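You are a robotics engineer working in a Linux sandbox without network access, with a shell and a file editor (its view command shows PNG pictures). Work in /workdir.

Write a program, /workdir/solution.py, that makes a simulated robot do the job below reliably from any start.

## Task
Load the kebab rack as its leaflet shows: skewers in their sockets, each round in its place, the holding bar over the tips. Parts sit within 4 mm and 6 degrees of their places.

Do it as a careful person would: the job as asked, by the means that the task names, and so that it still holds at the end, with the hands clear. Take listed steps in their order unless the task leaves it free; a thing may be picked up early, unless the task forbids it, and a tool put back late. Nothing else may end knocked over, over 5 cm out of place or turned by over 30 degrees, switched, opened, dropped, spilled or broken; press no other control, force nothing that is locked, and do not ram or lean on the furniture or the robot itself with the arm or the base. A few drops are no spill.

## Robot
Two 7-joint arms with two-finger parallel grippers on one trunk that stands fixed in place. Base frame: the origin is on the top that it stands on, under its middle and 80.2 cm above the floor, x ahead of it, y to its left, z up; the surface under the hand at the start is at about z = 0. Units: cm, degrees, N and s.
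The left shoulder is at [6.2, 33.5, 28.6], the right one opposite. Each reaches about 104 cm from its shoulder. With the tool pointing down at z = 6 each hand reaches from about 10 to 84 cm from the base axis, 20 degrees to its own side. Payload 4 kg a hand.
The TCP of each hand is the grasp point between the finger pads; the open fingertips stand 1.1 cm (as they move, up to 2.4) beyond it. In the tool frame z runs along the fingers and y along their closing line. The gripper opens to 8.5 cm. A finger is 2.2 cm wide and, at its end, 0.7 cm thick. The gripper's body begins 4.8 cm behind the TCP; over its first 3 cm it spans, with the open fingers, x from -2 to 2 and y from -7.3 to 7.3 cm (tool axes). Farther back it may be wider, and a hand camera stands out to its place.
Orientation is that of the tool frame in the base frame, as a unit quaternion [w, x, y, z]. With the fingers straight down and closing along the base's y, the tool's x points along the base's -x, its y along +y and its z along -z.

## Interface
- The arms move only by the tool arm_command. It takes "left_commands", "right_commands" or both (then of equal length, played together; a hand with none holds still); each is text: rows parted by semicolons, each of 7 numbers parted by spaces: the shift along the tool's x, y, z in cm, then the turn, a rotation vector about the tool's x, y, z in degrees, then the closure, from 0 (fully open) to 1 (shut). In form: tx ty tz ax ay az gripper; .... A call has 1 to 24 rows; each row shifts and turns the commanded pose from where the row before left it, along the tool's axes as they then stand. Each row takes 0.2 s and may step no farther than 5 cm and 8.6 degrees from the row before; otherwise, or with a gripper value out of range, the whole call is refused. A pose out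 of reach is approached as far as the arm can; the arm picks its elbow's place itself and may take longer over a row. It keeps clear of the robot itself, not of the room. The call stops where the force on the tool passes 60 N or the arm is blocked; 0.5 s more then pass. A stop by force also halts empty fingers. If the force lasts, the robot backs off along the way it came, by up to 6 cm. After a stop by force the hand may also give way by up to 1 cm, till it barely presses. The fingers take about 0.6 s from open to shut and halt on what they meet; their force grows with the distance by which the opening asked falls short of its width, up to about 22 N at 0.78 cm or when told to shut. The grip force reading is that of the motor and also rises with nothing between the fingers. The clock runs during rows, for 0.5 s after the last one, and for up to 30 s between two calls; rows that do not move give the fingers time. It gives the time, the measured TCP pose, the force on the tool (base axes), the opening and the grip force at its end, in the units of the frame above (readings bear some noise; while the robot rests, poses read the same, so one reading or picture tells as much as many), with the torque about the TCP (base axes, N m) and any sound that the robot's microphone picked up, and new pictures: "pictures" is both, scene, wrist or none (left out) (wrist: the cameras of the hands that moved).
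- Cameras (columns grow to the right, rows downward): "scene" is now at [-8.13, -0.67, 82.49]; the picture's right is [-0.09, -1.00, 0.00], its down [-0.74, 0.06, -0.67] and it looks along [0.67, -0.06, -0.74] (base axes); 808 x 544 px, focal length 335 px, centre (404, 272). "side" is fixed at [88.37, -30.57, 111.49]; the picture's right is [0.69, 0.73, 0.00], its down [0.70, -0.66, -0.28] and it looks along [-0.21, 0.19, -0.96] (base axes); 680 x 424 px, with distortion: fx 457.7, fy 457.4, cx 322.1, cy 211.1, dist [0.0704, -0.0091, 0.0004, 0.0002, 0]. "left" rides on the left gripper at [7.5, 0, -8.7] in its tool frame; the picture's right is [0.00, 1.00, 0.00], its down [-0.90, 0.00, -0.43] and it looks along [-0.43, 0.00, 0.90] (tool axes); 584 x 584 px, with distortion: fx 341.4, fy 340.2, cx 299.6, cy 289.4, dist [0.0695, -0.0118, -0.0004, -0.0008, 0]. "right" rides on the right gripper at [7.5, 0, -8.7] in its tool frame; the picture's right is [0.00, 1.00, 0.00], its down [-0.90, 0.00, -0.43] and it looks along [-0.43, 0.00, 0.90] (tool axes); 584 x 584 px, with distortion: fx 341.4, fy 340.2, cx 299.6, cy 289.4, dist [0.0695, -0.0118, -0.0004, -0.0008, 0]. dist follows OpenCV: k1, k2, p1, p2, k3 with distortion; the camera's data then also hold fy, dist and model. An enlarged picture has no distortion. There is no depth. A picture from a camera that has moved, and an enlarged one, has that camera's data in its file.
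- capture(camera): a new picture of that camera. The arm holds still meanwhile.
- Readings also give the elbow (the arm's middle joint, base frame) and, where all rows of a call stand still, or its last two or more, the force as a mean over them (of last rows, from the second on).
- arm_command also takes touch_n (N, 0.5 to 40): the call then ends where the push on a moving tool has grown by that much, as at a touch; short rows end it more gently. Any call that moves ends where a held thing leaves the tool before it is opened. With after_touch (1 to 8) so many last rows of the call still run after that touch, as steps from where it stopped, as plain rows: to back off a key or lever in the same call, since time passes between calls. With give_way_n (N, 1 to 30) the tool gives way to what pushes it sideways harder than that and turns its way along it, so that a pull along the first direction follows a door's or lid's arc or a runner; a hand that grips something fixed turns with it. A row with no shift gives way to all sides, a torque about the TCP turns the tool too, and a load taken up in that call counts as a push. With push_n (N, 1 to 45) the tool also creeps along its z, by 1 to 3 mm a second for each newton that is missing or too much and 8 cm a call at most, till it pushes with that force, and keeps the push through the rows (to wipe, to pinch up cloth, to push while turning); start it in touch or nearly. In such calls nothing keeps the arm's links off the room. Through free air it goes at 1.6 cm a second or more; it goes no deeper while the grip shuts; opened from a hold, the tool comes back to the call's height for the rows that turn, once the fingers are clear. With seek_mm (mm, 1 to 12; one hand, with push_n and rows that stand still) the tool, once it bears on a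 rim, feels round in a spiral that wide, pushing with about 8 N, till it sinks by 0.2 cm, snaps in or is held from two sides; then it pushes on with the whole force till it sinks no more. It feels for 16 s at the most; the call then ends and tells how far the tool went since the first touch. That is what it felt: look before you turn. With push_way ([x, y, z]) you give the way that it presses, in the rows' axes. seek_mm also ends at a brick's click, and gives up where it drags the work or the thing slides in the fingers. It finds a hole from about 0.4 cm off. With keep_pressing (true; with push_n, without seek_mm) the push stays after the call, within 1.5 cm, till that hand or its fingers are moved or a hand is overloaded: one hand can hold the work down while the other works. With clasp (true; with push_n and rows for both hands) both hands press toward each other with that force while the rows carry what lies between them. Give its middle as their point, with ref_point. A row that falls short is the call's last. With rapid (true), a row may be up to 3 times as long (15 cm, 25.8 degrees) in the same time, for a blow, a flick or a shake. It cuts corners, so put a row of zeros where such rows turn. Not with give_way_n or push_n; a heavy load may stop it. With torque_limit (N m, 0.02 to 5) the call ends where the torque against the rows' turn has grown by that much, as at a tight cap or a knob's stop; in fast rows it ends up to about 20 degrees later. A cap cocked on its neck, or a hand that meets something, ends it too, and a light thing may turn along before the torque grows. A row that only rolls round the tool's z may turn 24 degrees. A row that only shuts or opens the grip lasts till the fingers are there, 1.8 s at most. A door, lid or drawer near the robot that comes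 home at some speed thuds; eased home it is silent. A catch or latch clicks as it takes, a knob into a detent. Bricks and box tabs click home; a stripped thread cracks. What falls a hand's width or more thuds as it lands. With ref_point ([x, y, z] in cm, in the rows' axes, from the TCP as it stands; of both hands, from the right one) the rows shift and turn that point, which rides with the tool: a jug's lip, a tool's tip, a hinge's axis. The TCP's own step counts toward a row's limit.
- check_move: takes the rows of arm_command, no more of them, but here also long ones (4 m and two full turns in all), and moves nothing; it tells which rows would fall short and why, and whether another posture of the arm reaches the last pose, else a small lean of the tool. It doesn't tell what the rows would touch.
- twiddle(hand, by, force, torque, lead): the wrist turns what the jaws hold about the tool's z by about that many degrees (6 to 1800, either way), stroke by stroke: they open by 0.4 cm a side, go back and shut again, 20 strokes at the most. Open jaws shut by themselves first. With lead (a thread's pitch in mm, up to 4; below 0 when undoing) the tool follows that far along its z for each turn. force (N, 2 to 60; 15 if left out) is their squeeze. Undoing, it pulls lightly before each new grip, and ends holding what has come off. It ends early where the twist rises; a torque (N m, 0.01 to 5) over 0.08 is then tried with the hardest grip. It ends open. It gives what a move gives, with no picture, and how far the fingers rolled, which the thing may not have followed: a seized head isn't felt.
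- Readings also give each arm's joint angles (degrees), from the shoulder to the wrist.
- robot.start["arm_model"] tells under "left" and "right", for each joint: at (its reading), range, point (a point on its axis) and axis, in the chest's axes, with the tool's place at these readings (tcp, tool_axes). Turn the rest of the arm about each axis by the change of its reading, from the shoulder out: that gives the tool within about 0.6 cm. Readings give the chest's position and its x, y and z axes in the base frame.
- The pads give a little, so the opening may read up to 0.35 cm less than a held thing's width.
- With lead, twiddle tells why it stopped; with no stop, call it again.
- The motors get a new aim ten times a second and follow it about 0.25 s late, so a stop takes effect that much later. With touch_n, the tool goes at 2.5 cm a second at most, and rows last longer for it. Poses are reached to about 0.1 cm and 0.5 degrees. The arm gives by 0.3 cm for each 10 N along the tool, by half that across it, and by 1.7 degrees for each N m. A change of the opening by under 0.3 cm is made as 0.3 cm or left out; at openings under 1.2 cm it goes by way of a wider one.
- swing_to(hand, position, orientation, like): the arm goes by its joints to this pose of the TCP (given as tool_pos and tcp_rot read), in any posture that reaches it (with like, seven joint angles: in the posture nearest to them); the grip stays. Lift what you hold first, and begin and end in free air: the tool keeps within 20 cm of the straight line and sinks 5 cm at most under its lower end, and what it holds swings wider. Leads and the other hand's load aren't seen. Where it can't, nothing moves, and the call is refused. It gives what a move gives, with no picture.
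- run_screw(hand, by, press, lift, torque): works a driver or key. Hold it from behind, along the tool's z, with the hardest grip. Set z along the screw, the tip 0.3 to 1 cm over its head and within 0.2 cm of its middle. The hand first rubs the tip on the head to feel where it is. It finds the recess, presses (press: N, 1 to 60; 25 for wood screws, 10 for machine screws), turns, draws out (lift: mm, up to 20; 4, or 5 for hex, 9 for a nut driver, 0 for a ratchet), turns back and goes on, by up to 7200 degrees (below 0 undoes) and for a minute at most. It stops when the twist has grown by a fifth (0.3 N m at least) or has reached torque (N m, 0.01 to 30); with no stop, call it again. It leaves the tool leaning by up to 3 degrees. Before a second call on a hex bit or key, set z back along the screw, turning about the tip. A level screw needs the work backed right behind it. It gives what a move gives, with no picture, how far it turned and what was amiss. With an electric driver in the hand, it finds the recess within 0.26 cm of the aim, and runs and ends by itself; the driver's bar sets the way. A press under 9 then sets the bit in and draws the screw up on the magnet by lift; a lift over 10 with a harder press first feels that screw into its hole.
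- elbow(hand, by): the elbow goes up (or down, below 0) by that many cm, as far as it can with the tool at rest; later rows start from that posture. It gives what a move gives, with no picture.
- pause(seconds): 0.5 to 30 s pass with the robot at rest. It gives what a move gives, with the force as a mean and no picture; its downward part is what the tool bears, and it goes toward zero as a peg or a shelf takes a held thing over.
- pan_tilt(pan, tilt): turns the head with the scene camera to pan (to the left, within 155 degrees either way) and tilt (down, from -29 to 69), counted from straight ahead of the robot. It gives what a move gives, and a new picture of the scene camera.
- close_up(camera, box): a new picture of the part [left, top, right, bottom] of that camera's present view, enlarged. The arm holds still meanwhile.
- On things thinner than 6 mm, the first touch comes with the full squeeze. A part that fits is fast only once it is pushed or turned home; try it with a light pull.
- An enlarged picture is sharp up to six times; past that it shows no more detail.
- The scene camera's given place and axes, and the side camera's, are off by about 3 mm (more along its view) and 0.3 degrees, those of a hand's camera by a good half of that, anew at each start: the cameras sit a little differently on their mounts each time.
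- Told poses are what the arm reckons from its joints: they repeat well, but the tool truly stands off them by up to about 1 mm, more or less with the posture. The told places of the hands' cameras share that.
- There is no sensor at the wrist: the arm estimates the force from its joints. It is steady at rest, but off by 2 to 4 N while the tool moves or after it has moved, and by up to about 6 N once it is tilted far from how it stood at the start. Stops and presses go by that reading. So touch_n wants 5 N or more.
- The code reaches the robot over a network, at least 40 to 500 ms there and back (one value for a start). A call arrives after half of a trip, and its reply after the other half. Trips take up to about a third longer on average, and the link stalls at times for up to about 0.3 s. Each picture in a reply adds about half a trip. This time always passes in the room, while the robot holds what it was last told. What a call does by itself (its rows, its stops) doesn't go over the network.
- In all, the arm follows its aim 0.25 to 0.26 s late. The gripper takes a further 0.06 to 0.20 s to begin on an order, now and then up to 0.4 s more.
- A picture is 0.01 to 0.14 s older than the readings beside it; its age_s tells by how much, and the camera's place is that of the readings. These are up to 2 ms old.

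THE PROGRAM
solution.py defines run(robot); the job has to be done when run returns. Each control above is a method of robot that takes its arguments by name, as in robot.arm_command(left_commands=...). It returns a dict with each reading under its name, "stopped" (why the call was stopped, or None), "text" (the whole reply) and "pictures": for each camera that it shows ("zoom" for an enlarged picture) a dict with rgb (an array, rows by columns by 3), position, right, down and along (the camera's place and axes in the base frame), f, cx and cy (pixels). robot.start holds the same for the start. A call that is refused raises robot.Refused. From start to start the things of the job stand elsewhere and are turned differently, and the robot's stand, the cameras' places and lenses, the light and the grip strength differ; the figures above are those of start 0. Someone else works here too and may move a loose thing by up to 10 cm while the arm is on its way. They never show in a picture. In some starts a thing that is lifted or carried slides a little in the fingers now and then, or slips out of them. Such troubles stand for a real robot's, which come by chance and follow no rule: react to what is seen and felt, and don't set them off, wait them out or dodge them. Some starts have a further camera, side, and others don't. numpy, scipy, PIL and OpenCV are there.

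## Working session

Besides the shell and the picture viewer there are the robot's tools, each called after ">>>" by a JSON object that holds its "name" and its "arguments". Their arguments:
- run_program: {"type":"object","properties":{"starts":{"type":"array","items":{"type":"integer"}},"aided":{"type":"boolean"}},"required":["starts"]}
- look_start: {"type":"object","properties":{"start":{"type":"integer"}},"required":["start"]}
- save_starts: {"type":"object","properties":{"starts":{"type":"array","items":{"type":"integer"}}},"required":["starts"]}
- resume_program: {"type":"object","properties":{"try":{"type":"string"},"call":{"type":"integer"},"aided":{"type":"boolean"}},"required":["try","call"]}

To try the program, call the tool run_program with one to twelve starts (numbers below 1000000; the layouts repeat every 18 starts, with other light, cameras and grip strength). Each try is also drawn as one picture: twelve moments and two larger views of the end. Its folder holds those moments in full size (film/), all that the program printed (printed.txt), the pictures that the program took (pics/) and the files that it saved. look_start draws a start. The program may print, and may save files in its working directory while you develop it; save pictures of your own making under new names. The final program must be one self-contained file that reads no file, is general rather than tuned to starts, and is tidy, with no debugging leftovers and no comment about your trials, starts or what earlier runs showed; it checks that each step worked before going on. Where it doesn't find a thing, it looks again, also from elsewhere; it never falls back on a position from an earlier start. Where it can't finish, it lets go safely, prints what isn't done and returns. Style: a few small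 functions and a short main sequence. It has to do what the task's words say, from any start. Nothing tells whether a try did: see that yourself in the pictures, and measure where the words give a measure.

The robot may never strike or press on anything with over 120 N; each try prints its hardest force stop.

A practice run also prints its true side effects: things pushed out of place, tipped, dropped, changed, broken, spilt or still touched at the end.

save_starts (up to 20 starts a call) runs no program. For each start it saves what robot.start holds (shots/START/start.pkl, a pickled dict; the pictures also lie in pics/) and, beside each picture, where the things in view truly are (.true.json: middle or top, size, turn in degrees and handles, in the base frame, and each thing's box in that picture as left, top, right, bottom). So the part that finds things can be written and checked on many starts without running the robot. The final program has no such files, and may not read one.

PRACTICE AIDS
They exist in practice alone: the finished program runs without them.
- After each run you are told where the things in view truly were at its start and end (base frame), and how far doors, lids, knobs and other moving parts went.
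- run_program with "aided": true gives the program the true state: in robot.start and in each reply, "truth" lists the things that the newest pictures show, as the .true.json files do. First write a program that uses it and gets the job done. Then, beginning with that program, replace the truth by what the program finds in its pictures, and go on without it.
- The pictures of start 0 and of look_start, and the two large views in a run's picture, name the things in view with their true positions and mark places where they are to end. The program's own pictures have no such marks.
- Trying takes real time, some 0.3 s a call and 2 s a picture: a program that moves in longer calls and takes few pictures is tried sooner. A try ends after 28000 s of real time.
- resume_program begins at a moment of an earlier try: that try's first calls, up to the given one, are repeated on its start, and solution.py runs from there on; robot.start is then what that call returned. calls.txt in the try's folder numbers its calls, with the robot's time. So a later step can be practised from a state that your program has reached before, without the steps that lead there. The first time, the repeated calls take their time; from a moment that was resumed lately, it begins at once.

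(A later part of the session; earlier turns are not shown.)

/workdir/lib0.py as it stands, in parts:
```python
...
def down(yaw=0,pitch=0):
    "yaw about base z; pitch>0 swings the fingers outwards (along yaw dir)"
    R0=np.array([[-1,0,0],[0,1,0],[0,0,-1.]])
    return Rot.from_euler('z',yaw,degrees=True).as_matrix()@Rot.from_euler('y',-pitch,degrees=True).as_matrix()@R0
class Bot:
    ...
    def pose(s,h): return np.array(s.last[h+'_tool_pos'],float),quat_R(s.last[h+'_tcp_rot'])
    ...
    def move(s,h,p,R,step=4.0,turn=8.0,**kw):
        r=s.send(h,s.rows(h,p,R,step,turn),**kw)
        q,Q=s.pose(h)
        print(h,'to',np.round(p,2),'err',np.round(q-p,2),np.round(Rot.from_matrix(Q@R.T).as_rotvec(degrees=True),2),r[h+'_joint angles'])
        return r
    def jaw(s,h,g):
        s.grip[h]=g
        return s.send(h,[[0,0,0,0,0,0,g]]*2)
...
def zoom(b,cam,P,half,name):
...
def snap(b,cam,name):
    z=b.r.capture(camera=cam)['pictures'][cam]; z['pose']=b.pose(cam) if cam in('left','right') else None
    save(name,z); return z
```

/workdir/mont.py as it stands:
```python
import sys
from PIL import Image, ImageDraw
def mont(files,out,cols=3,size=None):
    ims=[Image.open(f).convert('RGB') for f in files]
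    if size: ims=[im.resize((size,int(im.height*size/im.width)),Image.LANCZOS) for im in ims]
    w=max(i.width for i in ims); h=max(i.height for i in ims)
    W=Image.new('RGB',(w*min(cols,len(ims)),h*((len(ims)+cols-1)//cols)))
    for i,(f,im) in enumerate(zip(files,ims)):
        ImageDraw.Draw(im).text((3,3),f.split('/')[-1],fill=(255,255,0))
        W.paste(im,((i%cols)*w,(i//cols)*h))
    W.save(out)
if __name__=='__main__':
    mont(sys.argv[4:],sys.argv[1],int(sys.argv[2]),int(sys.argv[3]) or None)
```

View /workdir/v/a.png

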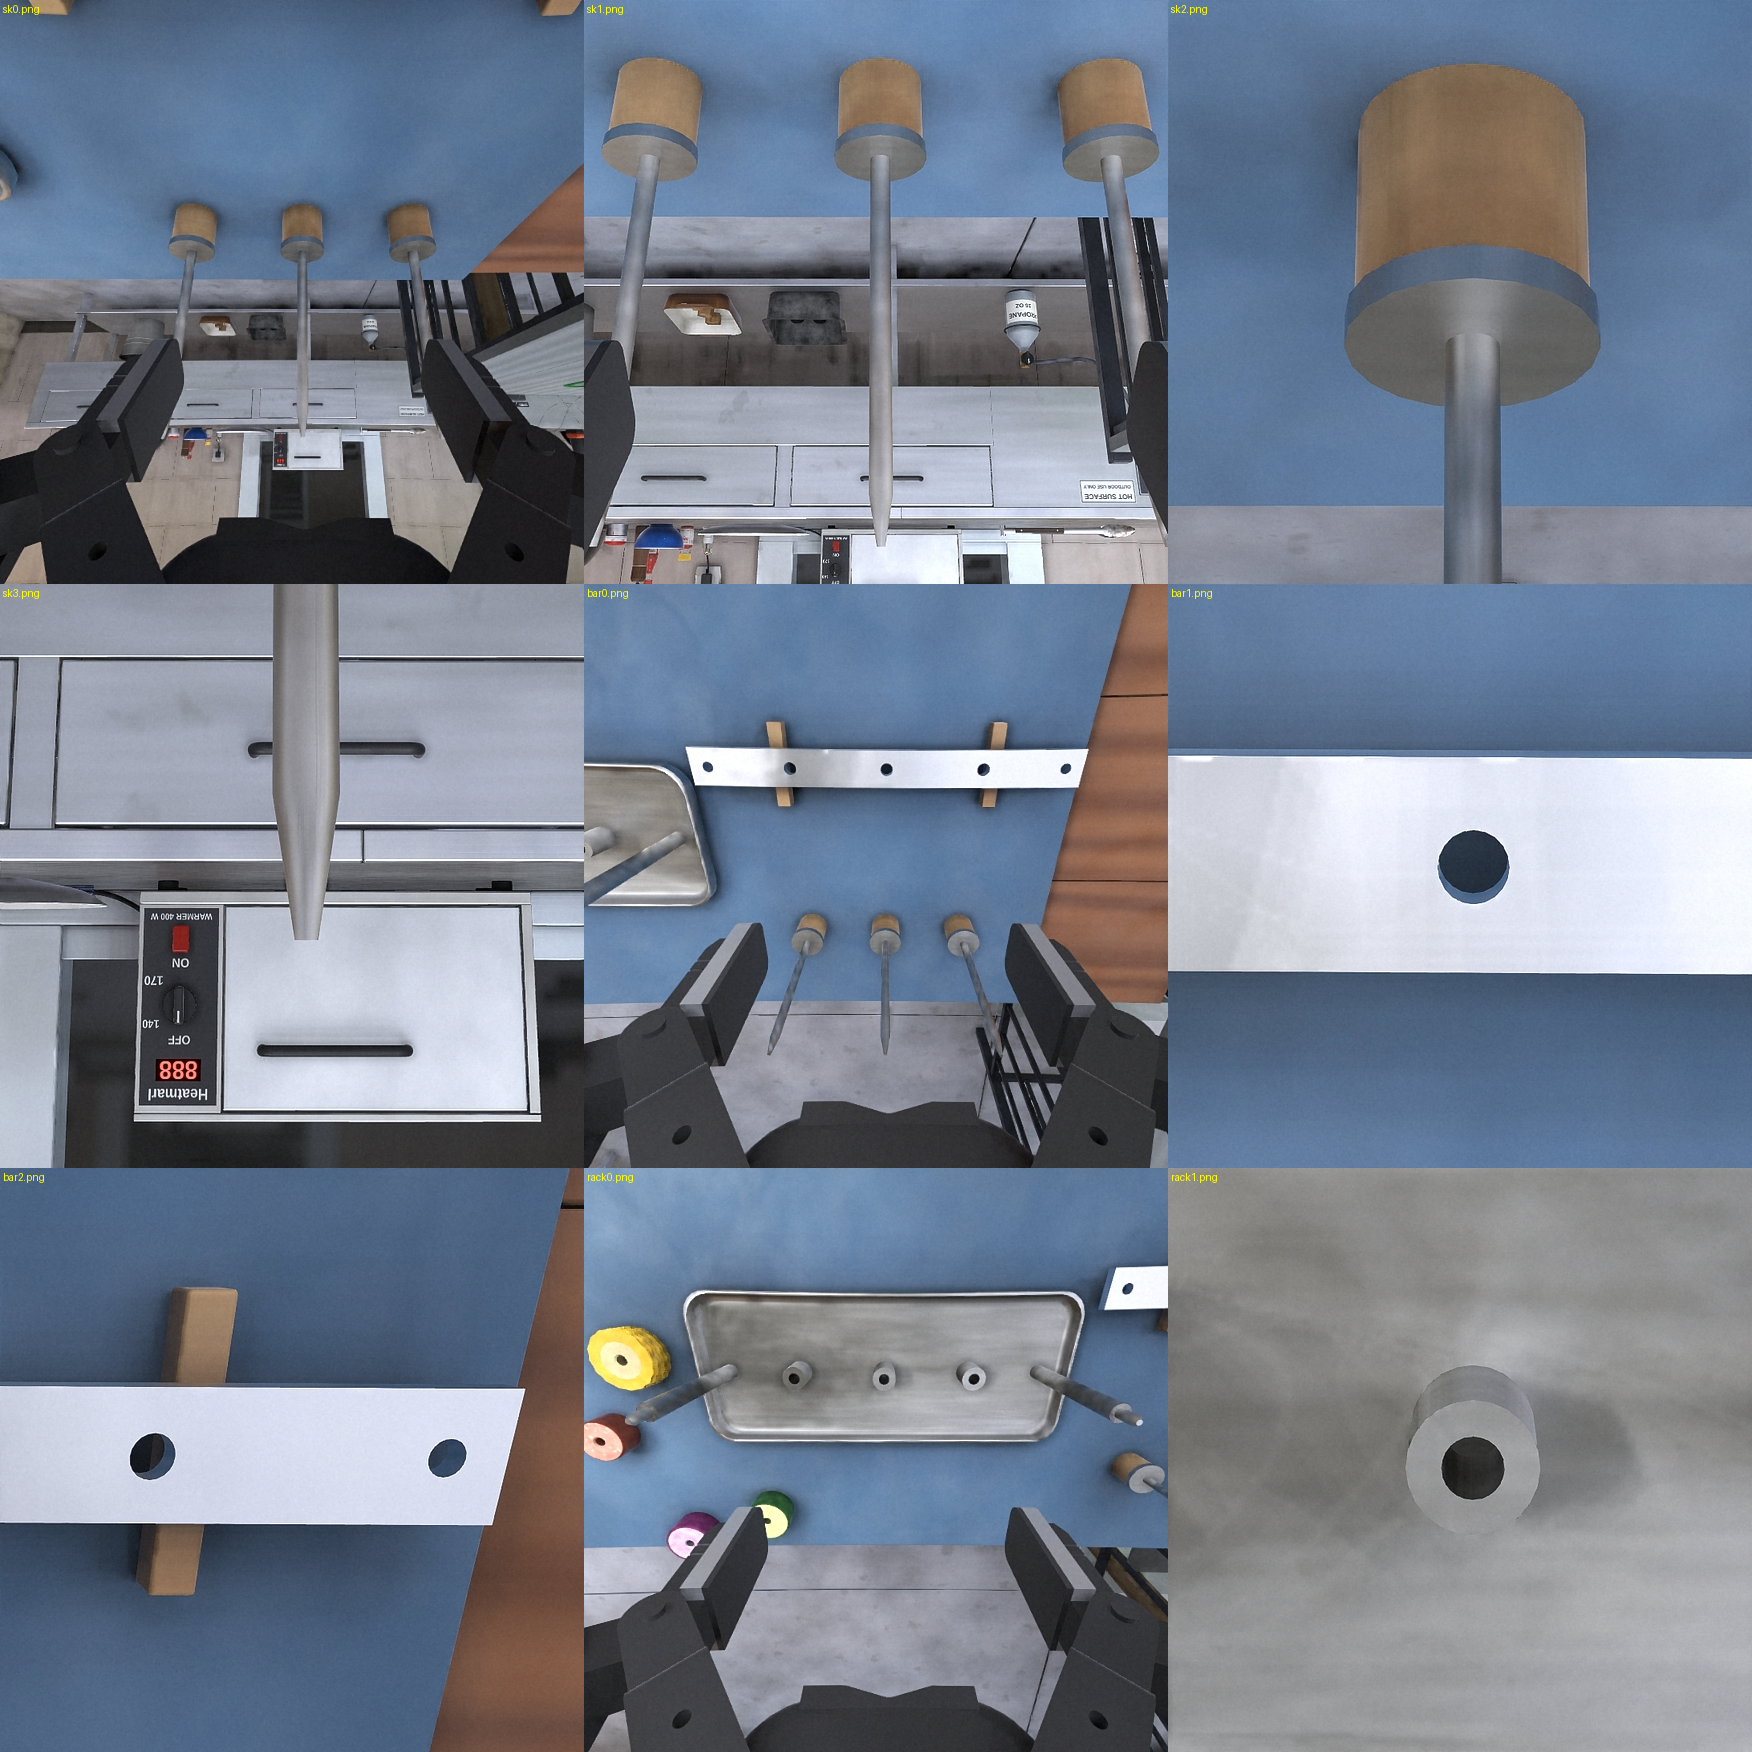

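View /workdir/v/b.png

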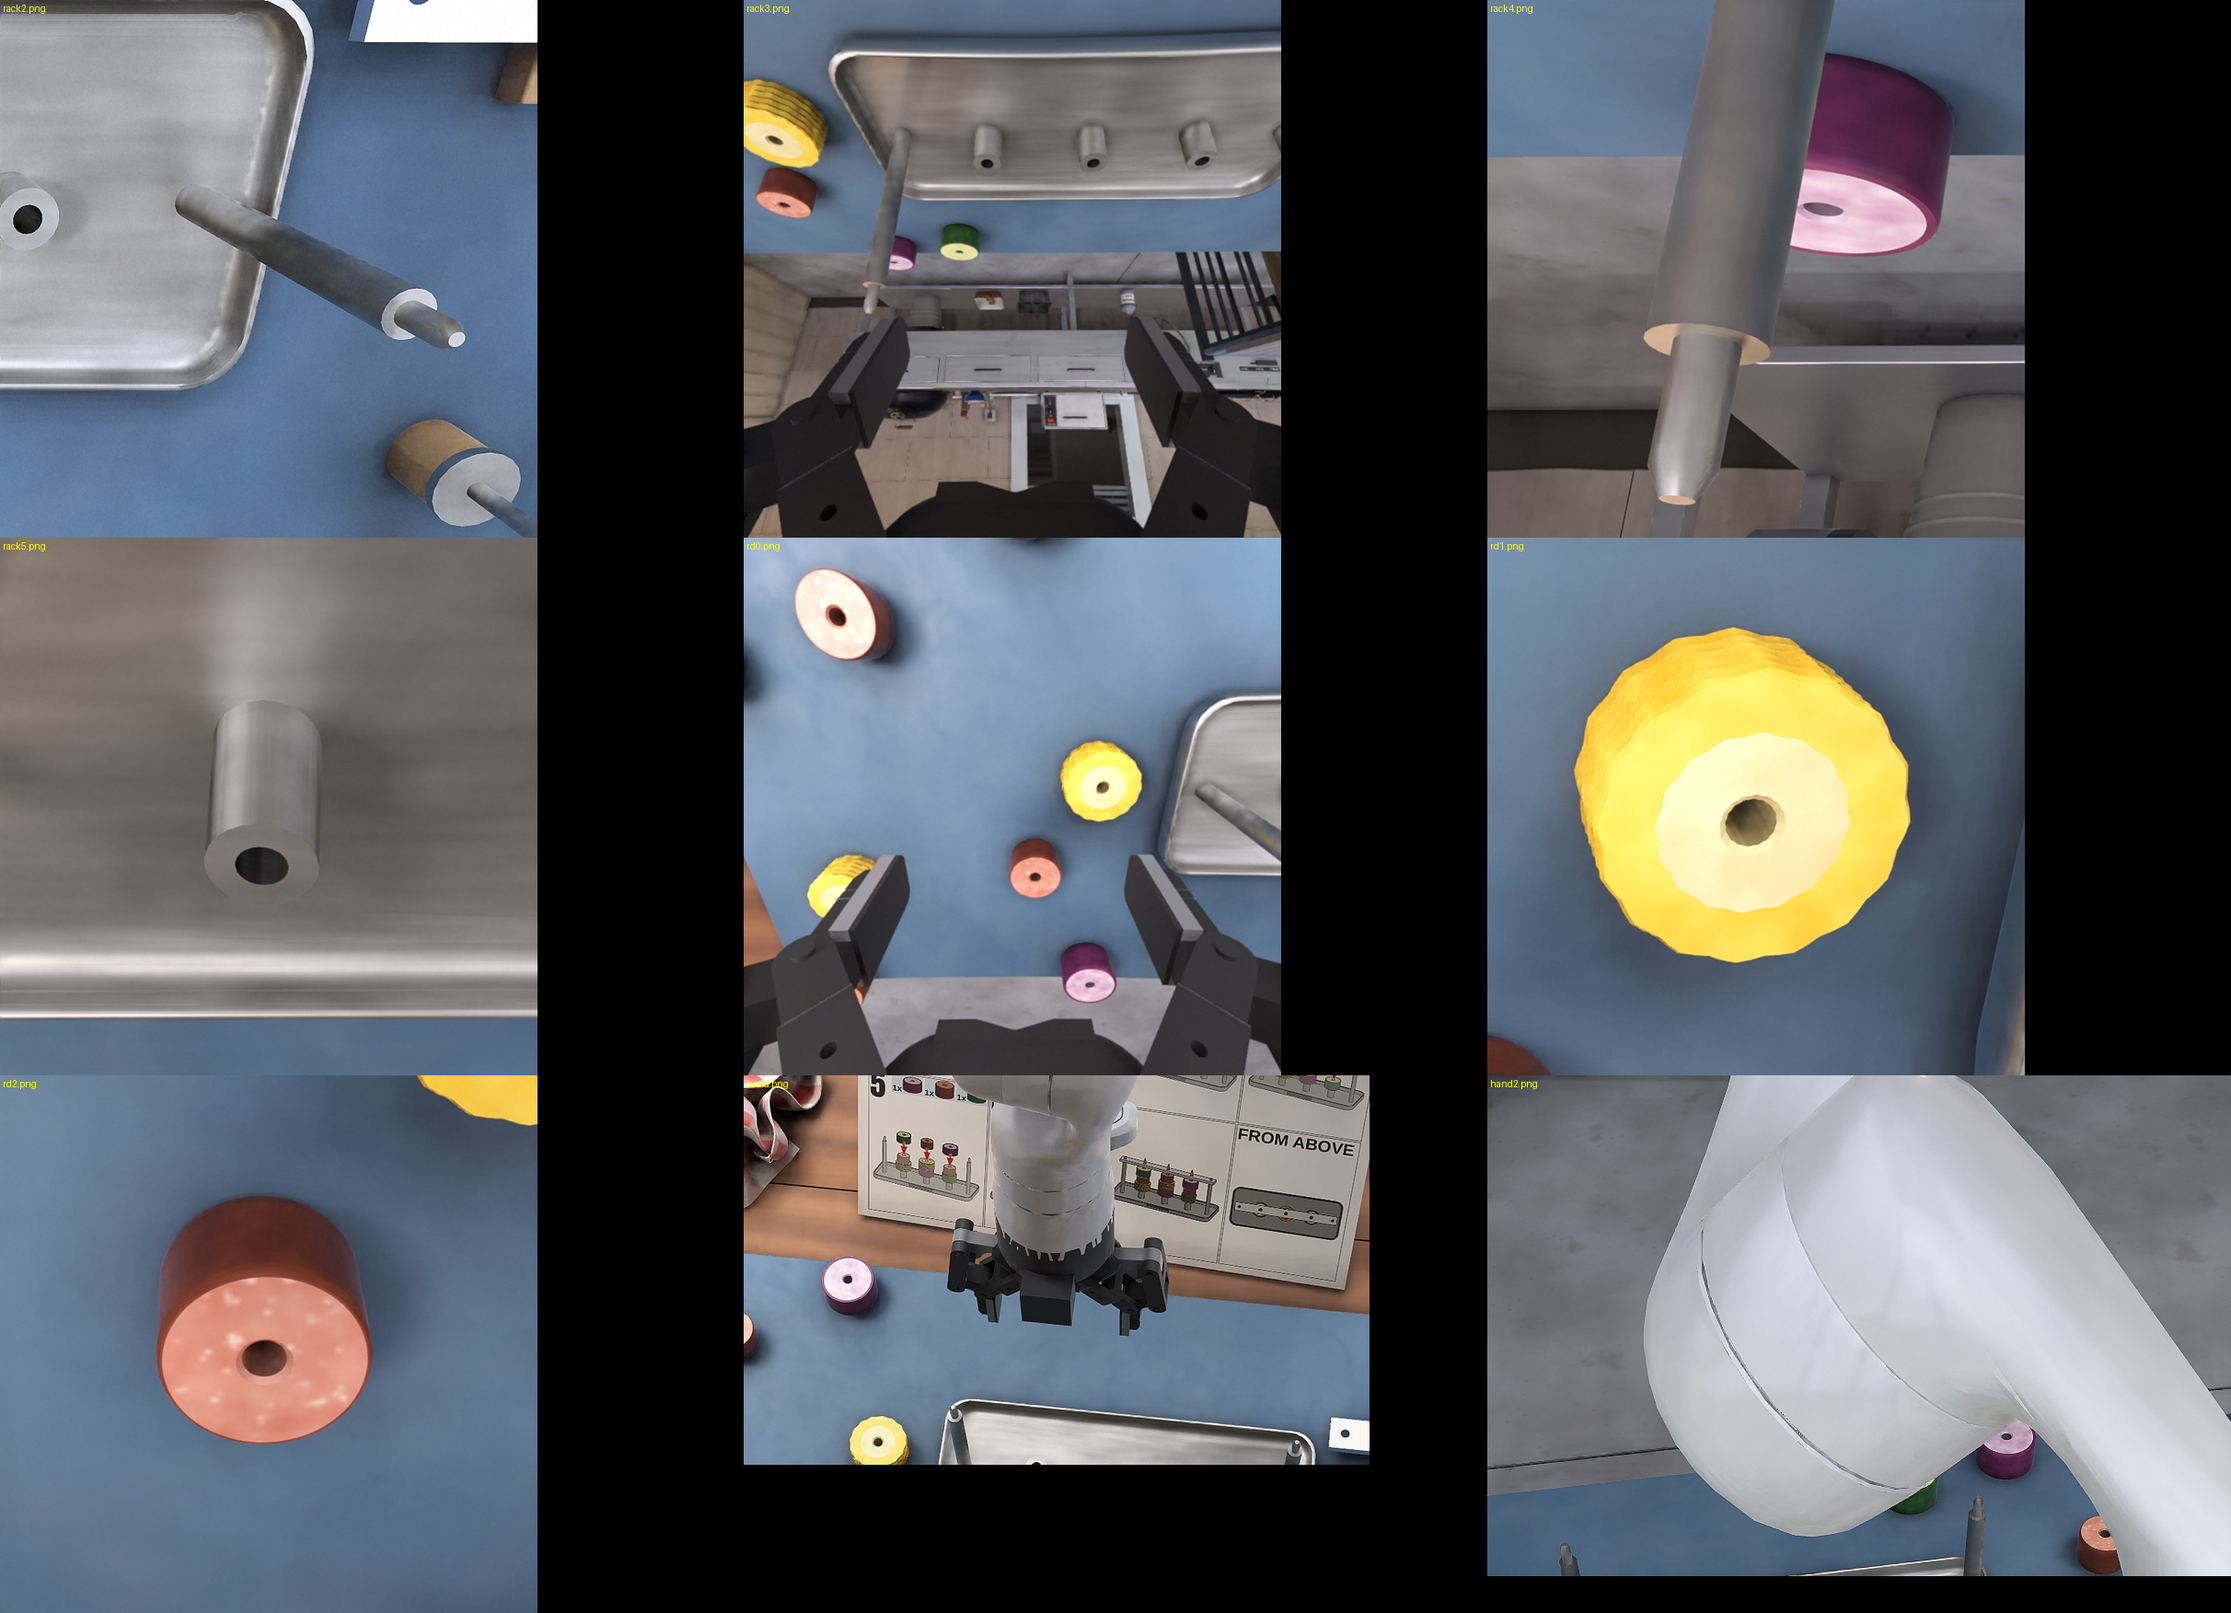

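```bash
cd /workdir; cat > geo.py <<'E'
import pickle,numpy as np,cv2
def load(f): return pickle.load(open(f,'rb'))
def ray(pic,uv):
    uv=np.array(uv,float).reshape(-1,2)
    x=(uv[:,0]-pic['cx'])/pic['f']; y=(uv[:,1]-pic['cy'])/pic.get('fy',pic['f'])
    if 'dist' in pic:
        p=cv2.undistortPoints(np.stack([x,y],1)[:,None],np.eye(3),np.array(pic['dist']))[:,0]; x,y=p.T
    return x[:,None]*pic['right']+y[:,None]*pic['down']+pic['along']
def on(pic,uv,axis,val):
    d=ray(pic,uv); t=(val-pic['position'][axis])/d[:,axis]
    return np.round(pic['position']+t[:,None]*d,2)
E
python3 - <<'E'
from geo import *
D='runs/004_start14/'
p=load(D+'sk2.pkl'); print({k:v for k,v in p.items() if k!='rgb'})
print('collar top',on(p,[[177,340],[432,340],[277,345],[333,345]],0,67.5))
print('collar side near',on(p,[[305,245],[305,278]],0,67.5-1.4), on(p,[[305,65]],0,67.5-1.3))
p=load(D+'sk3.pkl')
print('tip',on(p,[[273,210],[340,210],[295,355],[319,355]],0,67.5))
p=load(D+'bar1.pkl')
print('bar',on(p,[[270,283],[341,283],[305,246],[305,320],[305,173],[305,388]],2,3.0))
p=load(D+'bar2.pkl')
print('bar',on(p,[[130,288],[175,288],[428,290],[467,290],[524,221],[492,356]],2,3.0))
print('rest',on(p,[[174,122],[237,122],[149,426],[195,426]],2,2.2))
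p=load(D+'rack1.pkl')
for z in (3.6,3.8,4.0,4.2): print('sock',z,on(p,[[238,300],[372,300],[273,300],[336,300],[305,300]],2,z).tolist())
p=load(D+'rack5.pkl'); s=2424/2268
print('sock side',on(p,np.array([[266,880-546],[240,880-546],[293,880-546],[208,878-546],[326,878-546],[270,750-546]])*s,0,58.5))
p=load(D+'rack4.pkl')
print('post',on(p,(np.array([[1672,343],[1799,357],[1700,345],[1770,350],[1676,470],[1750,478],[1685,508],[1723,510]])-[1512,0])*s,0,58.5))
p=load(D+'rd1.pkl')
print('corn',on(p,(np.array([[1754,835],[1807,835],[1748,835],[1814,835]])-[1512,546])*s,2,3.4))
p=load(D+'rd2.pkl')
print('saus',on(p,(np.array([[246,1380],[292,1380],[240,1380],[298,1380],[160,1380],[378,1380]])-[0,1093])*s,2,3.4))
E
cat lib0.py > solution.py; cat >> solution.py <<'E'
def run(robot):
    b=Bot(robot)
    b.move('right',[55,-12,30],down(0))
    b.move('left',[55,22,34],down(0))
    b.move('left',[55,22,34],down(-90))
    b.move('left',[55,15,34],down(-90,55))
    snap(b,'left','g0')
    b.jaw('right',0.55)
    zoom(b,'left',[55,-12,38],140,'g1')
    b.move('right',[55,-12,30],down(90))
    zoom(b,'left',[55,-12,38],140,'g2')
    b.move('right',[55,-12,30],down(-90))
    zoom(b,'left',[55,-12,38],140,'g3')
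    for g in (0,.1,.2,.3,.4,.5,.6,.7,.8,.9,1):
        r=b.jaw('right',g); print(g,r['right_opening'])
    zoom(b,'left',[55,-12,38],140,'g4')
    snap(b,'right','g5')
E
```

```text
{'position': array([48.56, 22.95, 14.87]), 'right': array([-7.e-04,  1.e+00,  2.e-04]), 'down': array([0.4115, 0.    , 0.9114]), 'along': array([ 9.114e-01,  7.000e-04, -4.115e-01]), 'f': 1996.3, 'cx': 289.6, 'cy': 562.5, 'age_s': 0.046, 'pose': (array([59.93, 22.93, 13.03]), array([[-0.76334149,  0.        ,  0.64599518],
       [ 0.        ,  1.        ,  0.        ],
       [-0.64599518,  0.        , -0.76334149]]))}
collar top [[67.5  21.73  3.64]
 [67.5  24.53  3.64]
 [67.5  22.83  3.71]
 [67.5  23.44  3.71]]
collar side near [[66.1  23.12  3.33]
 [66.1  23.12  3.73]] [[66.2  23.13  0.94]]
tip [[67.5  22.82 13.34]
 [67.5  23.42 13.34]
 [67.5  23.01 14.53]
 [67.5  23.22 14.53]]
bar [[52.38 22.69  3.  ]
 [52.37 23.58  3.  ]
 [51.93 23.12  3.  ]
 [52.82 23.13  3.  ]
 [51.08 23.12  3.  ]
 [53.67 23.14  3.  ]]
bar [[52.36 29.69  3.  ]
 [52.35 30.57  3.  ]
 [52.37 35.56  3.  ]
 [52.37 36.32  3.  ]
 [51.08 37.12  3.  ]
 [53.65 37.13  3.  ]]
rest [[49.38 30.37  2.2 ]
 [49.38 31.58  2.2 ]
 [55.32 30.64  2.2 ]
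 [55.31 31.62  2.2 ]]
sock 3.6 [[58.45, -7.78, 3.6], [58.45, -5.95, 3.6], [58.45, -7.3, 3.6], [58.45, -6.44, 3.6], [58.45, -6.86, 3.6]]
sock 3.8 [[58.4, -7.77, 3.8], [58.4, -5.96, 3.8], [58.4, -7.3, 3.8], [58.4, -6.45, 3.8], [58.4, -6.86, 3.8]]
sock 4.0 [[58.36, -7.76, 4.0], [58.36, -5.97, 4.0], [58.36, -7.29, 4.0], [58.36, -6.45, 4.0], [58.36, -6.87, 4.0]]
sock 4.2 [[58.32, -7.76, 4.2], [58.31, -5.97, 4.2], [58.32, -7.29, 4.2], [58.31, -6.45, 4.2], [58.32, -6.87, 4.2]]
sock side [[ 58.5  -14.04   4.24]
 [ 58.5  -14.44   4.24]
 [ 58.5  -13.62   4.24]
 [ 58.5  -14.93   4.2 ]
 [ 58.5  -13.12   4.2 ]
 [ 58.5  -14.08   1.52]]
post [[ 58.5  -20.32  12.64]
 [ 58.5  -19.14  12.78]
 [ 58.5  -20.06  12.66]
 [ 58.5  -19.42  12.71]
 [ 58.5  -20.04  13.84]
 [ 58.5  -19.38  13.92]
 [ 58.5  -19.9   14.19]
 [ 58.5  -19.56  14.21]]
corn [[ 57.62 -27.38   3.4 ]
 [ 57.62 -26.64   3.4 ]
 [ 57.62 -27.47   3.4 ]
 [ 57.62 -26.54   3.4 ]]
saus [[ 64.2  -31.22   3.4 ]
 [ 64.2  -30.48   3.4 ]
 [ 64.2  -31.32   3.4 ]
 [ 64.2  -30.39   3.4 ]
 [ 64.2  -32.61   3.4 ]
 [ 64.19 -29.1    3.4 ]]
```

>>> {"name": "run_program", "arguments": {"starts": [4], "aided": true}}

```text
start 4: the program ran to its end; ended at 37 s after 24 calls; force stops 0; side effects: none; picture: runs/005_start4/film.png
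truly, at the start (base frame, cm): steel skewer middle [62.5, 21.0, 7.8], turned 90.0 degrees; steel skewer middle [62.5, 28.0, 7.8], turned 90.0 degrees; steel skewer middle [62.5, 35.0, 7.8], turned 90.0 degrees; corn round middle [43.3, -16.7, 2.2], turned -175.0 degrees; onion round middle [68.2, -19.7, 2.2], turned -38.0 degrees; zucchini round middle [49.5, -30.1, 2.2], turned 167.0 degrees; sausage round middle [67.6, -38.4, 2.2], turned -53.0 degrees; corn round middle [67.7, -29.9, 2.2], turned 131.0 degrees; sausage round middle [41.9, -6.1, 2.2], turned -150.0 degrees; zucchini round middle [57.8, -36.7, 2.2], turned 44.0 degrees; sausage round middle [50.4, -43.6, 2.2], turned -148.0 degrees; onion round middle [40.7, -38.8, 2.2], turned 77.0 degrees; holding bar middle [47.5, 28.0, 2.6], turned 90.0 degrees; kebab leaflet middle [19.8, -1.2, 13.3], turned 79.0 degrees; kebab rack middle [53.5, -2.0, 7.6], turned 90.0 degrees; blue prep board middle [54.0, -2.0, 1.7], turned 90.0 degrees
truly, at the end (base frame, cm): steel skewer middle [62.5, 21.0, 7.8], turned 90.0 degrees; steel skewer middle [62.5, 28.0, 7.8], turned 90.0 degrees; steel skewer middle [62.5, 35.0, 7.8], turned 90.0 degrees; corn round middle [43.3, -16.7, 2.2], turned -175.0 degrees; onion round middle [68.2, -19.7, 2.2], turned -38.0 degrees; zucchini round middle [49.5, -30.1, 2.2], turned 167.0 degrees; sausage round middle [67.6, -38.4, 2.2], turned -53.0 degrees; corn round middle [67.7, -29.9, 2.2], turned 131.0 degrees; sausage round middle [41.9, -6.1, 2.2], turned -150.0 degrees; zucchini round middle [57.8, -36.7, 2.2], turned 44.0 degrees; sausage round middle [50.4, -43.6, 2.2], turned -148.0 degrees; onion round middle [40.7, -38.8, 2.2], turned 77.0 degrees; holding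 bar middle [47.5, 28.0, 2.6], turned 90.0 degrees; kebab rack middle [53.5, -2.0, 7.6], turned 90.0 degrees; blue prep board middle [54.0, -2.0, 1.7], turned 90.0 degrees; kebab leaflet middle [19.8, -1.2, 13.3], turned 79.0 degrees
right to [ 55 -12  30] err [0.02 0.04 0.01] [0.   0.11 0.  ] [-4.4, 44.7, -64.6, 63.1, 39.5, 93.1, 130.5]
left to [55 22 34] err [ 0.01  0.08 -0.09] [-0.11  0.34 -0.11] [1.0, 28.3, -20.5, 65.1, 9.4, 88.4, 160.6]
left to [55 22 34] err [-0.11  0.03  0.04] [-0.41 -0.41 37.28] [-18.2, 60.2, -108.5, 65.1, 68.1, 116.9, 175.5]
left to [55 15 34] err [-0.23  5.28 -0.03] [41.07 13.83 27.29] [-20.3, 69.8, -126.7, 72.5, 75.5, 117.3, 175.2]
right to [ 55 -12  30] err [-0.13  0.   -0.01] [  0.33  -0.33 -27.99] [-4.7, 66.7, -110.8, 64.1, 76.4, 117.4, 174.9]
right to [ 55 -12  30] err [ 0.05 -0.01 -0.03] [-0.16  0.49 -0.16] [-4.1, 45.1, -64.7, 62.5, 39.7, 93.7, 40.5]
0 8.53
0.1 7.63
0.2 6.84
0.3 5.92
0.4 5.13
0.5 4.23
0.6 3.39
0.7 2.52
0.8 1.71
0.9 0.84
1 0.0
```

```bash
cd /workdir/runs/005_start4; python3 ../../mont.py ../../v/a.png 3 0 g0.png g1.png g2.png g3.png g4.png g5.png
```

```text
(no output)
```

View /workdir/v/a.png

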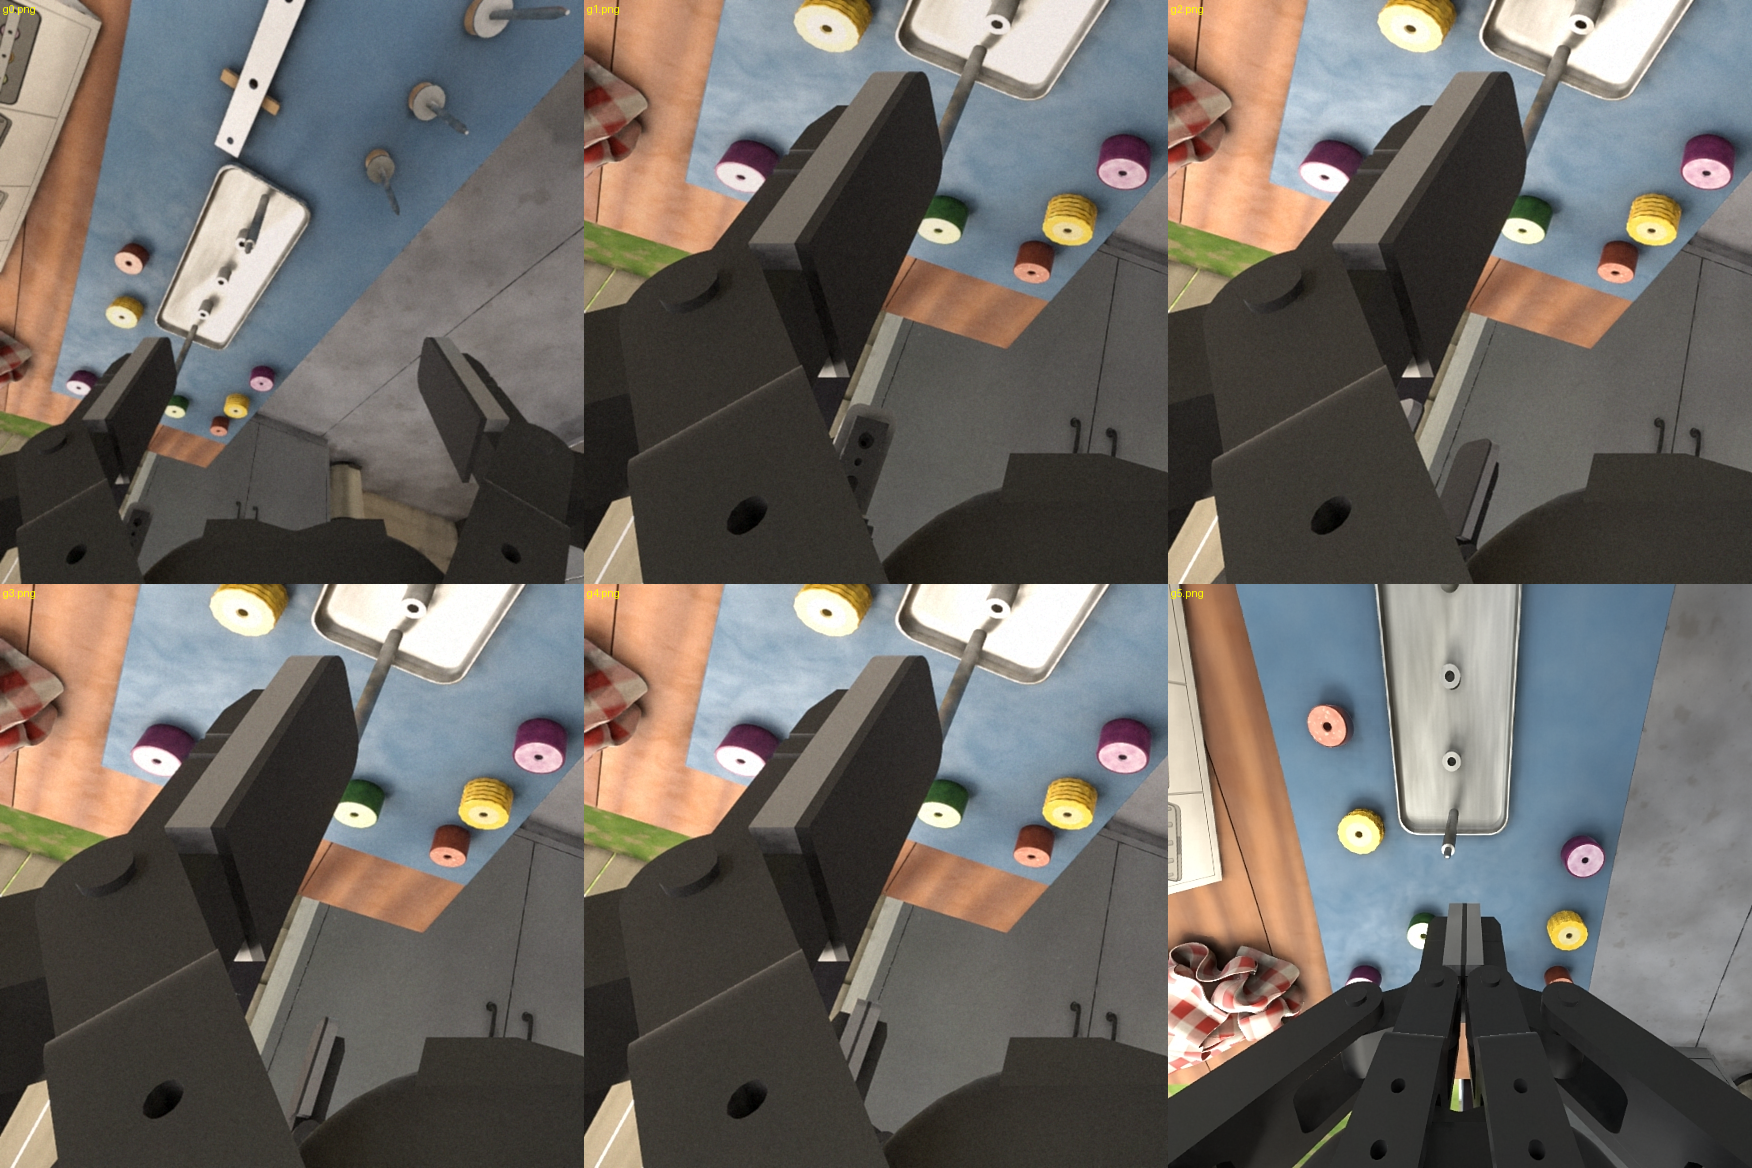

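View /workdir/runs/005_start4/film.png

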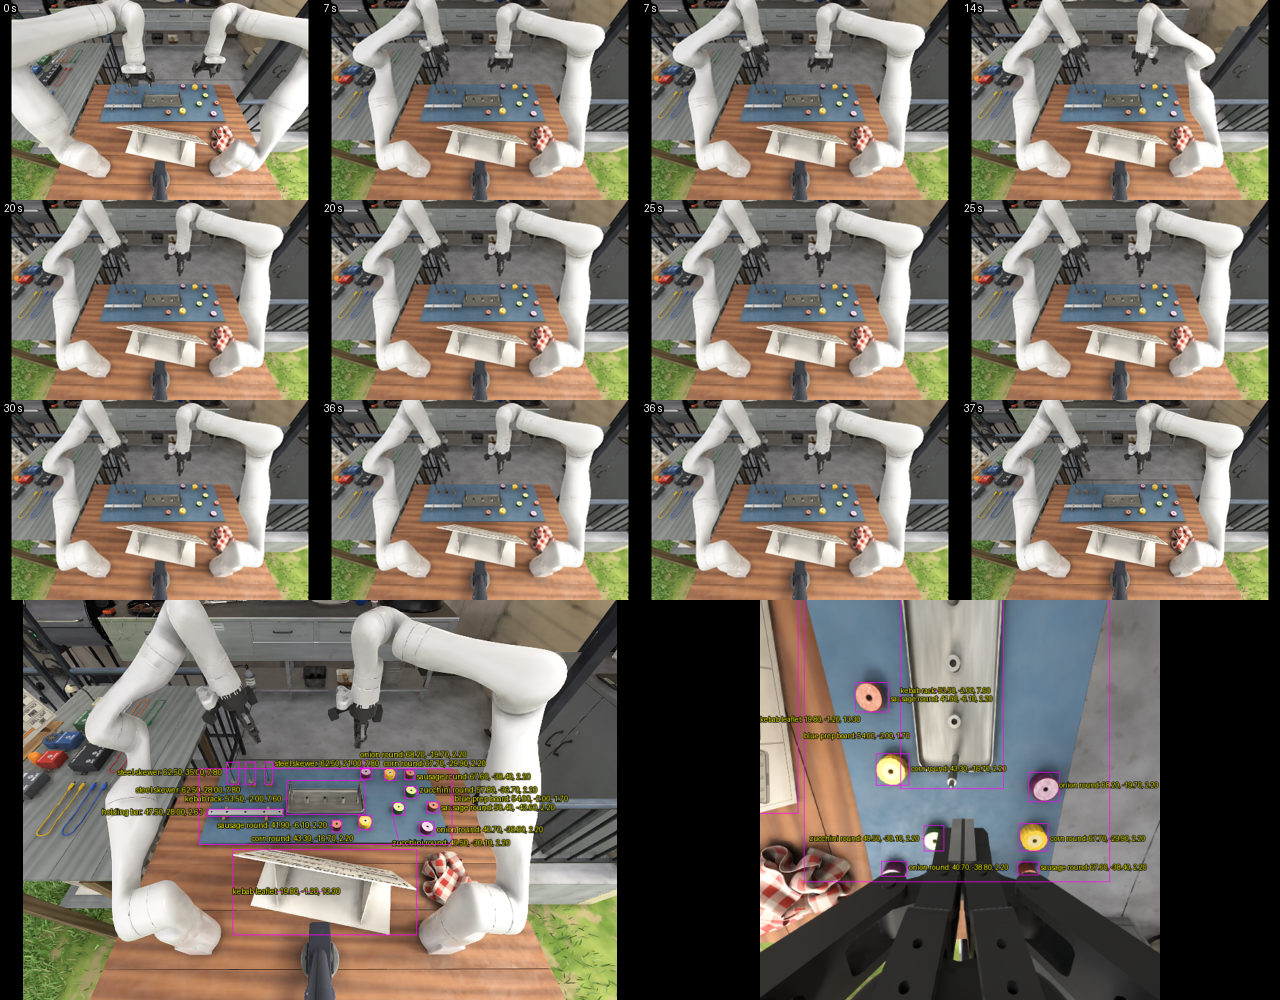

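```bash
cd /workdir; cat lib0.py > solution.py; cat >> solution.py <<'E'
def run(robot):
    b=Bot(robot)
    b.move('left',[55,30,34],down(0))
    b.move('right',[55,-12,36],down(0))
    b.move('right',[55,-12,36],down(-90))
    b.jaw('right',0.55)
    b.move('right',[50,0,55],down(-180,30))
    b.move('right',[50,0,55],down(-180,-40))
    b.move('right',[50,0,55],Rot.from_euler('y',-50,degrees=True).as_matrix()@down(-90))
    p,R=b.pose('right')
    zoom(b,'scene',p-R[:,2]*9,110,'g0')
    b.move('right',[50,0,55],Rot.from_euler('y',-50,degrees=True).as_matrix()@down(-180))
    p,R=b.pose('right')
    zoom(b,'scene',p-R[:,2]*9,110,'g1')
    b.move('right',[50,0,55],Rot.from_euler('y',-50,degrees=True).as_matrix()@down(-270))
    p,R=b.pose('right')
    zoom(b,'scene',p-R[:,2]*9,110,'g2')
E
```

```text
(no output)
```

>>> {"name": "run_program", "arguments": {"starts": [4], "aided": true}}

```text
start 4: the program ran to its end; ended at 26 s after 12 calls; force stops 0; side effects: none; picture: runs/006_start4/film.png
truly, at the start (base frame, cm): steel skewer middle [62.5, 21.0, 7.8], turned 90.0 degrees; steel skewer middle [62.5, 28.0, 7.8], turned 90.0 degrees; steel skewer middle [62.5, 35.0, 7.8], turned 90.0 degrees; corn round middle [43.3, -16.7, 2.2], turned -175.0 degrees; onion round middle [68.2, -19.7, 2.2], turned -38.0 degrees; zucchini round middle [49.5, -30.1, 2.2], turned 167.0 degrees; sausage round middle [67.6, -38.4, 2.2], turned -53.0 degrees; corn round middle [67.7, -29.9, 2.2], turned 131.0 degrees; sausage round middle [41.9, -6.1, 2.2], turned -150.0 degrees; zucchini round middle [57.8, -36.7, 2.2], turned 44.0 degrees; sausage round middle [50.4, -43.6, 2.2], turned -148.0 degrees; onion round middle [40.7, -38.8, 2.2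], turned 77.0 degrees; holding bar middle [47.5, 28.0, 2.6], turned 90.0 degrees; kebab leaflet middle [19.8, -1.2, 13.3], turned 79.0 degrees; kebab rack middle [53.5, -2.0, 7.6], turned 90.0 degrees; blue prep board middle [54.0, -2.0, 1.7], turned 90.0 degrees
truly, at the end (base frame, cm): steel skewer middle [62.5, 21.0, 7.8], turned 90.0 degrees; steel skewer middle [62.5, 28.0, 7.8], turned 90.0 degrees; steel skewer middle [62.5, 35.0, 7.8], turned 90.0 degrees; corn round middle [43.3, -16.7, 2.2], turned -175.0 degrees; onion round middle [68.2, -19.7, 2.2], turned -38.0 degrees; zucchini round middle [49.5, -30.1, 2.2], turned 167.0 degrees; sausage round middle [67.6, -38.4, 2.2], turned -53.0 degrees; corn round middle [67.7, -29.9, 2.2], turned 131.0 degrees; sausage round middle [41.9, -6.1, 2.2], turned -150.0 degrees; zucchini round middle [57.8, -36.7, 2.2], turned 44.0 degrees; sausage round middle [50.4, -43.6, 2.2], turned -148.0 degrees; onion round middle [40.7, -38.8, 2.2], turned 77.0 degrees; holding bar middle [47.5, 28.0, 2.6], turned 90.0 degrees
left to [55 30 34] err [-0.08 -0.05  0.06] [ 0.11  0.   -0.11] [-7.0, 26.0, -17.9, 68.0, 7.8, 87.2, 170.5]
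right to [ 55 -12  36] err [ 0.01  0.05 -0.04] [-0.11  0.23  0.  ] [-0.9, 43.1, -64.7, 52.2, 39.2, 102.7, 133.8]
right to [ 55 -12  36] err [ 0.01 -0.04  0.05] [ 0.08 -0.24 -0.16] [3.8, 37.2, -45.6, 53.1, 26.0, 97.8, 50.9]
right to [50  0 55] err [  3.9   -9.35 -14.72] [ 18.37 -18.76  68.56] [19.9, 42.6, -26.9, 28.9, 19.3, 117.5, 37.3]
right to [50  0 55] err [ 0.    0.05 -0.15] [ 0.15  0.23 -0.07] [43.5, 15.8, -15.8, 57.1, 37.2, 84.3, -53.9]
right to [50  0 55] err [-0.06 -0.07  0.05] [-0.07 -0.23  0.15] [40.4, 11.8, -24.0, 70.1, 49.8, 76.0, 24.9]
right to [50  0 55] err [ 0.11  0.11 -0.06] [-0.01 -0.05 -0.26] [46.5, 11.6, -15.7, 69.6, 47.4, 75.1, -64.0]
right to [50  0 55] err [-0.06 -0.02 -0.02] [0.   0.06 0.18] [52.2, 10.7, -7.8, 70.3, 44.9, 73.6, -152.4]
```

```bash
cd /workdir/runs/006_start4; python3 ../../mont.py ../../v/a.png 2 0 g0.png g1.png g2.png
```

```text
(no output)
```

View /workdir/v/a.png

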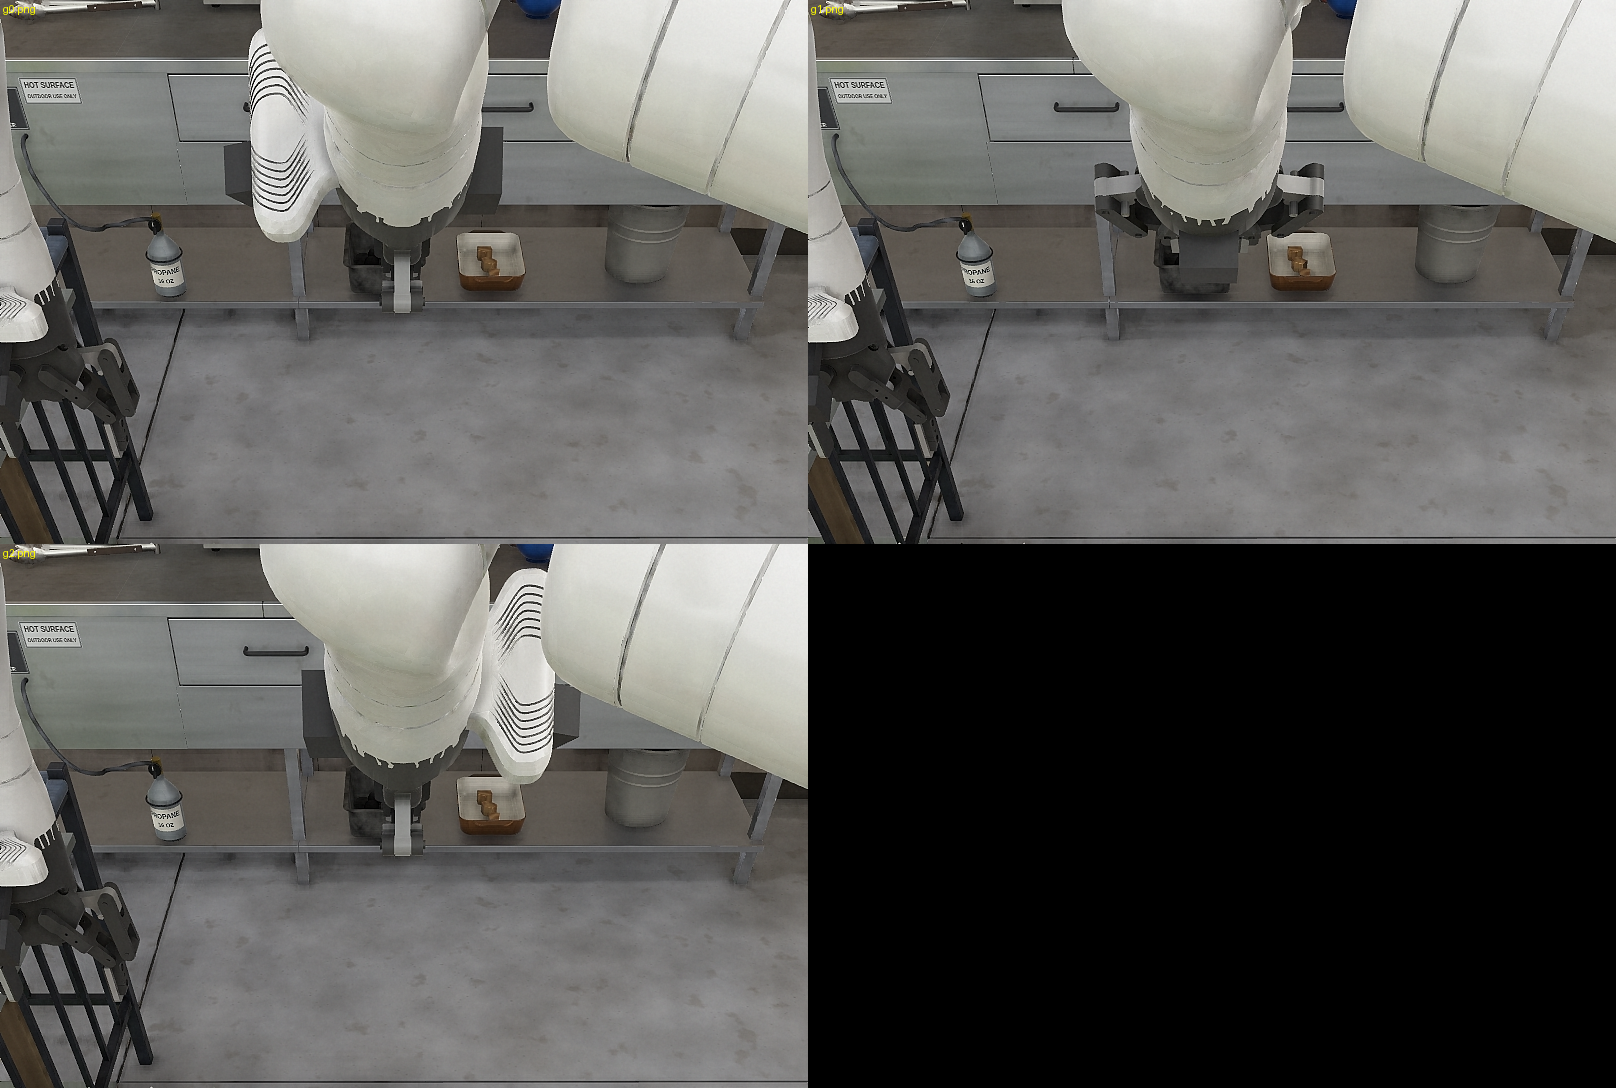

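```bash
cd /workdir; cat lib0.py > solution.py; cat >> solution.py <<'E'
def run(robot):
    b=Bot(robot)
    b.move('left',[45,30,38],down(90))
    b.move('right',[50,-15,30],down(-90))
    b.move('right',[50,-15,30],down(-180))
    b.jaw('right',0.55)
    b.move('left',[50,15,38],down(90,-65))
    snap(b,'left','g0')
    zoom(b,'left',[50,-15,39],130,'g1')
    b.move('right',[50,-15,30],down(-90))
    zoom(b,'left',[50,-15,39],130,'g2')
    b.jaw('right',0.)
    zoom(b,'left',[50,-15,39],130,'g3')
    b.move('right',[50,-15,30],down(-180))
    b.move('right',[50,-15,30],down(-270))
    b.jaw('right',0.93)
    zoom(b,'left',[50,-15,39],130,'g4')
E
```

```text
(no output)
```

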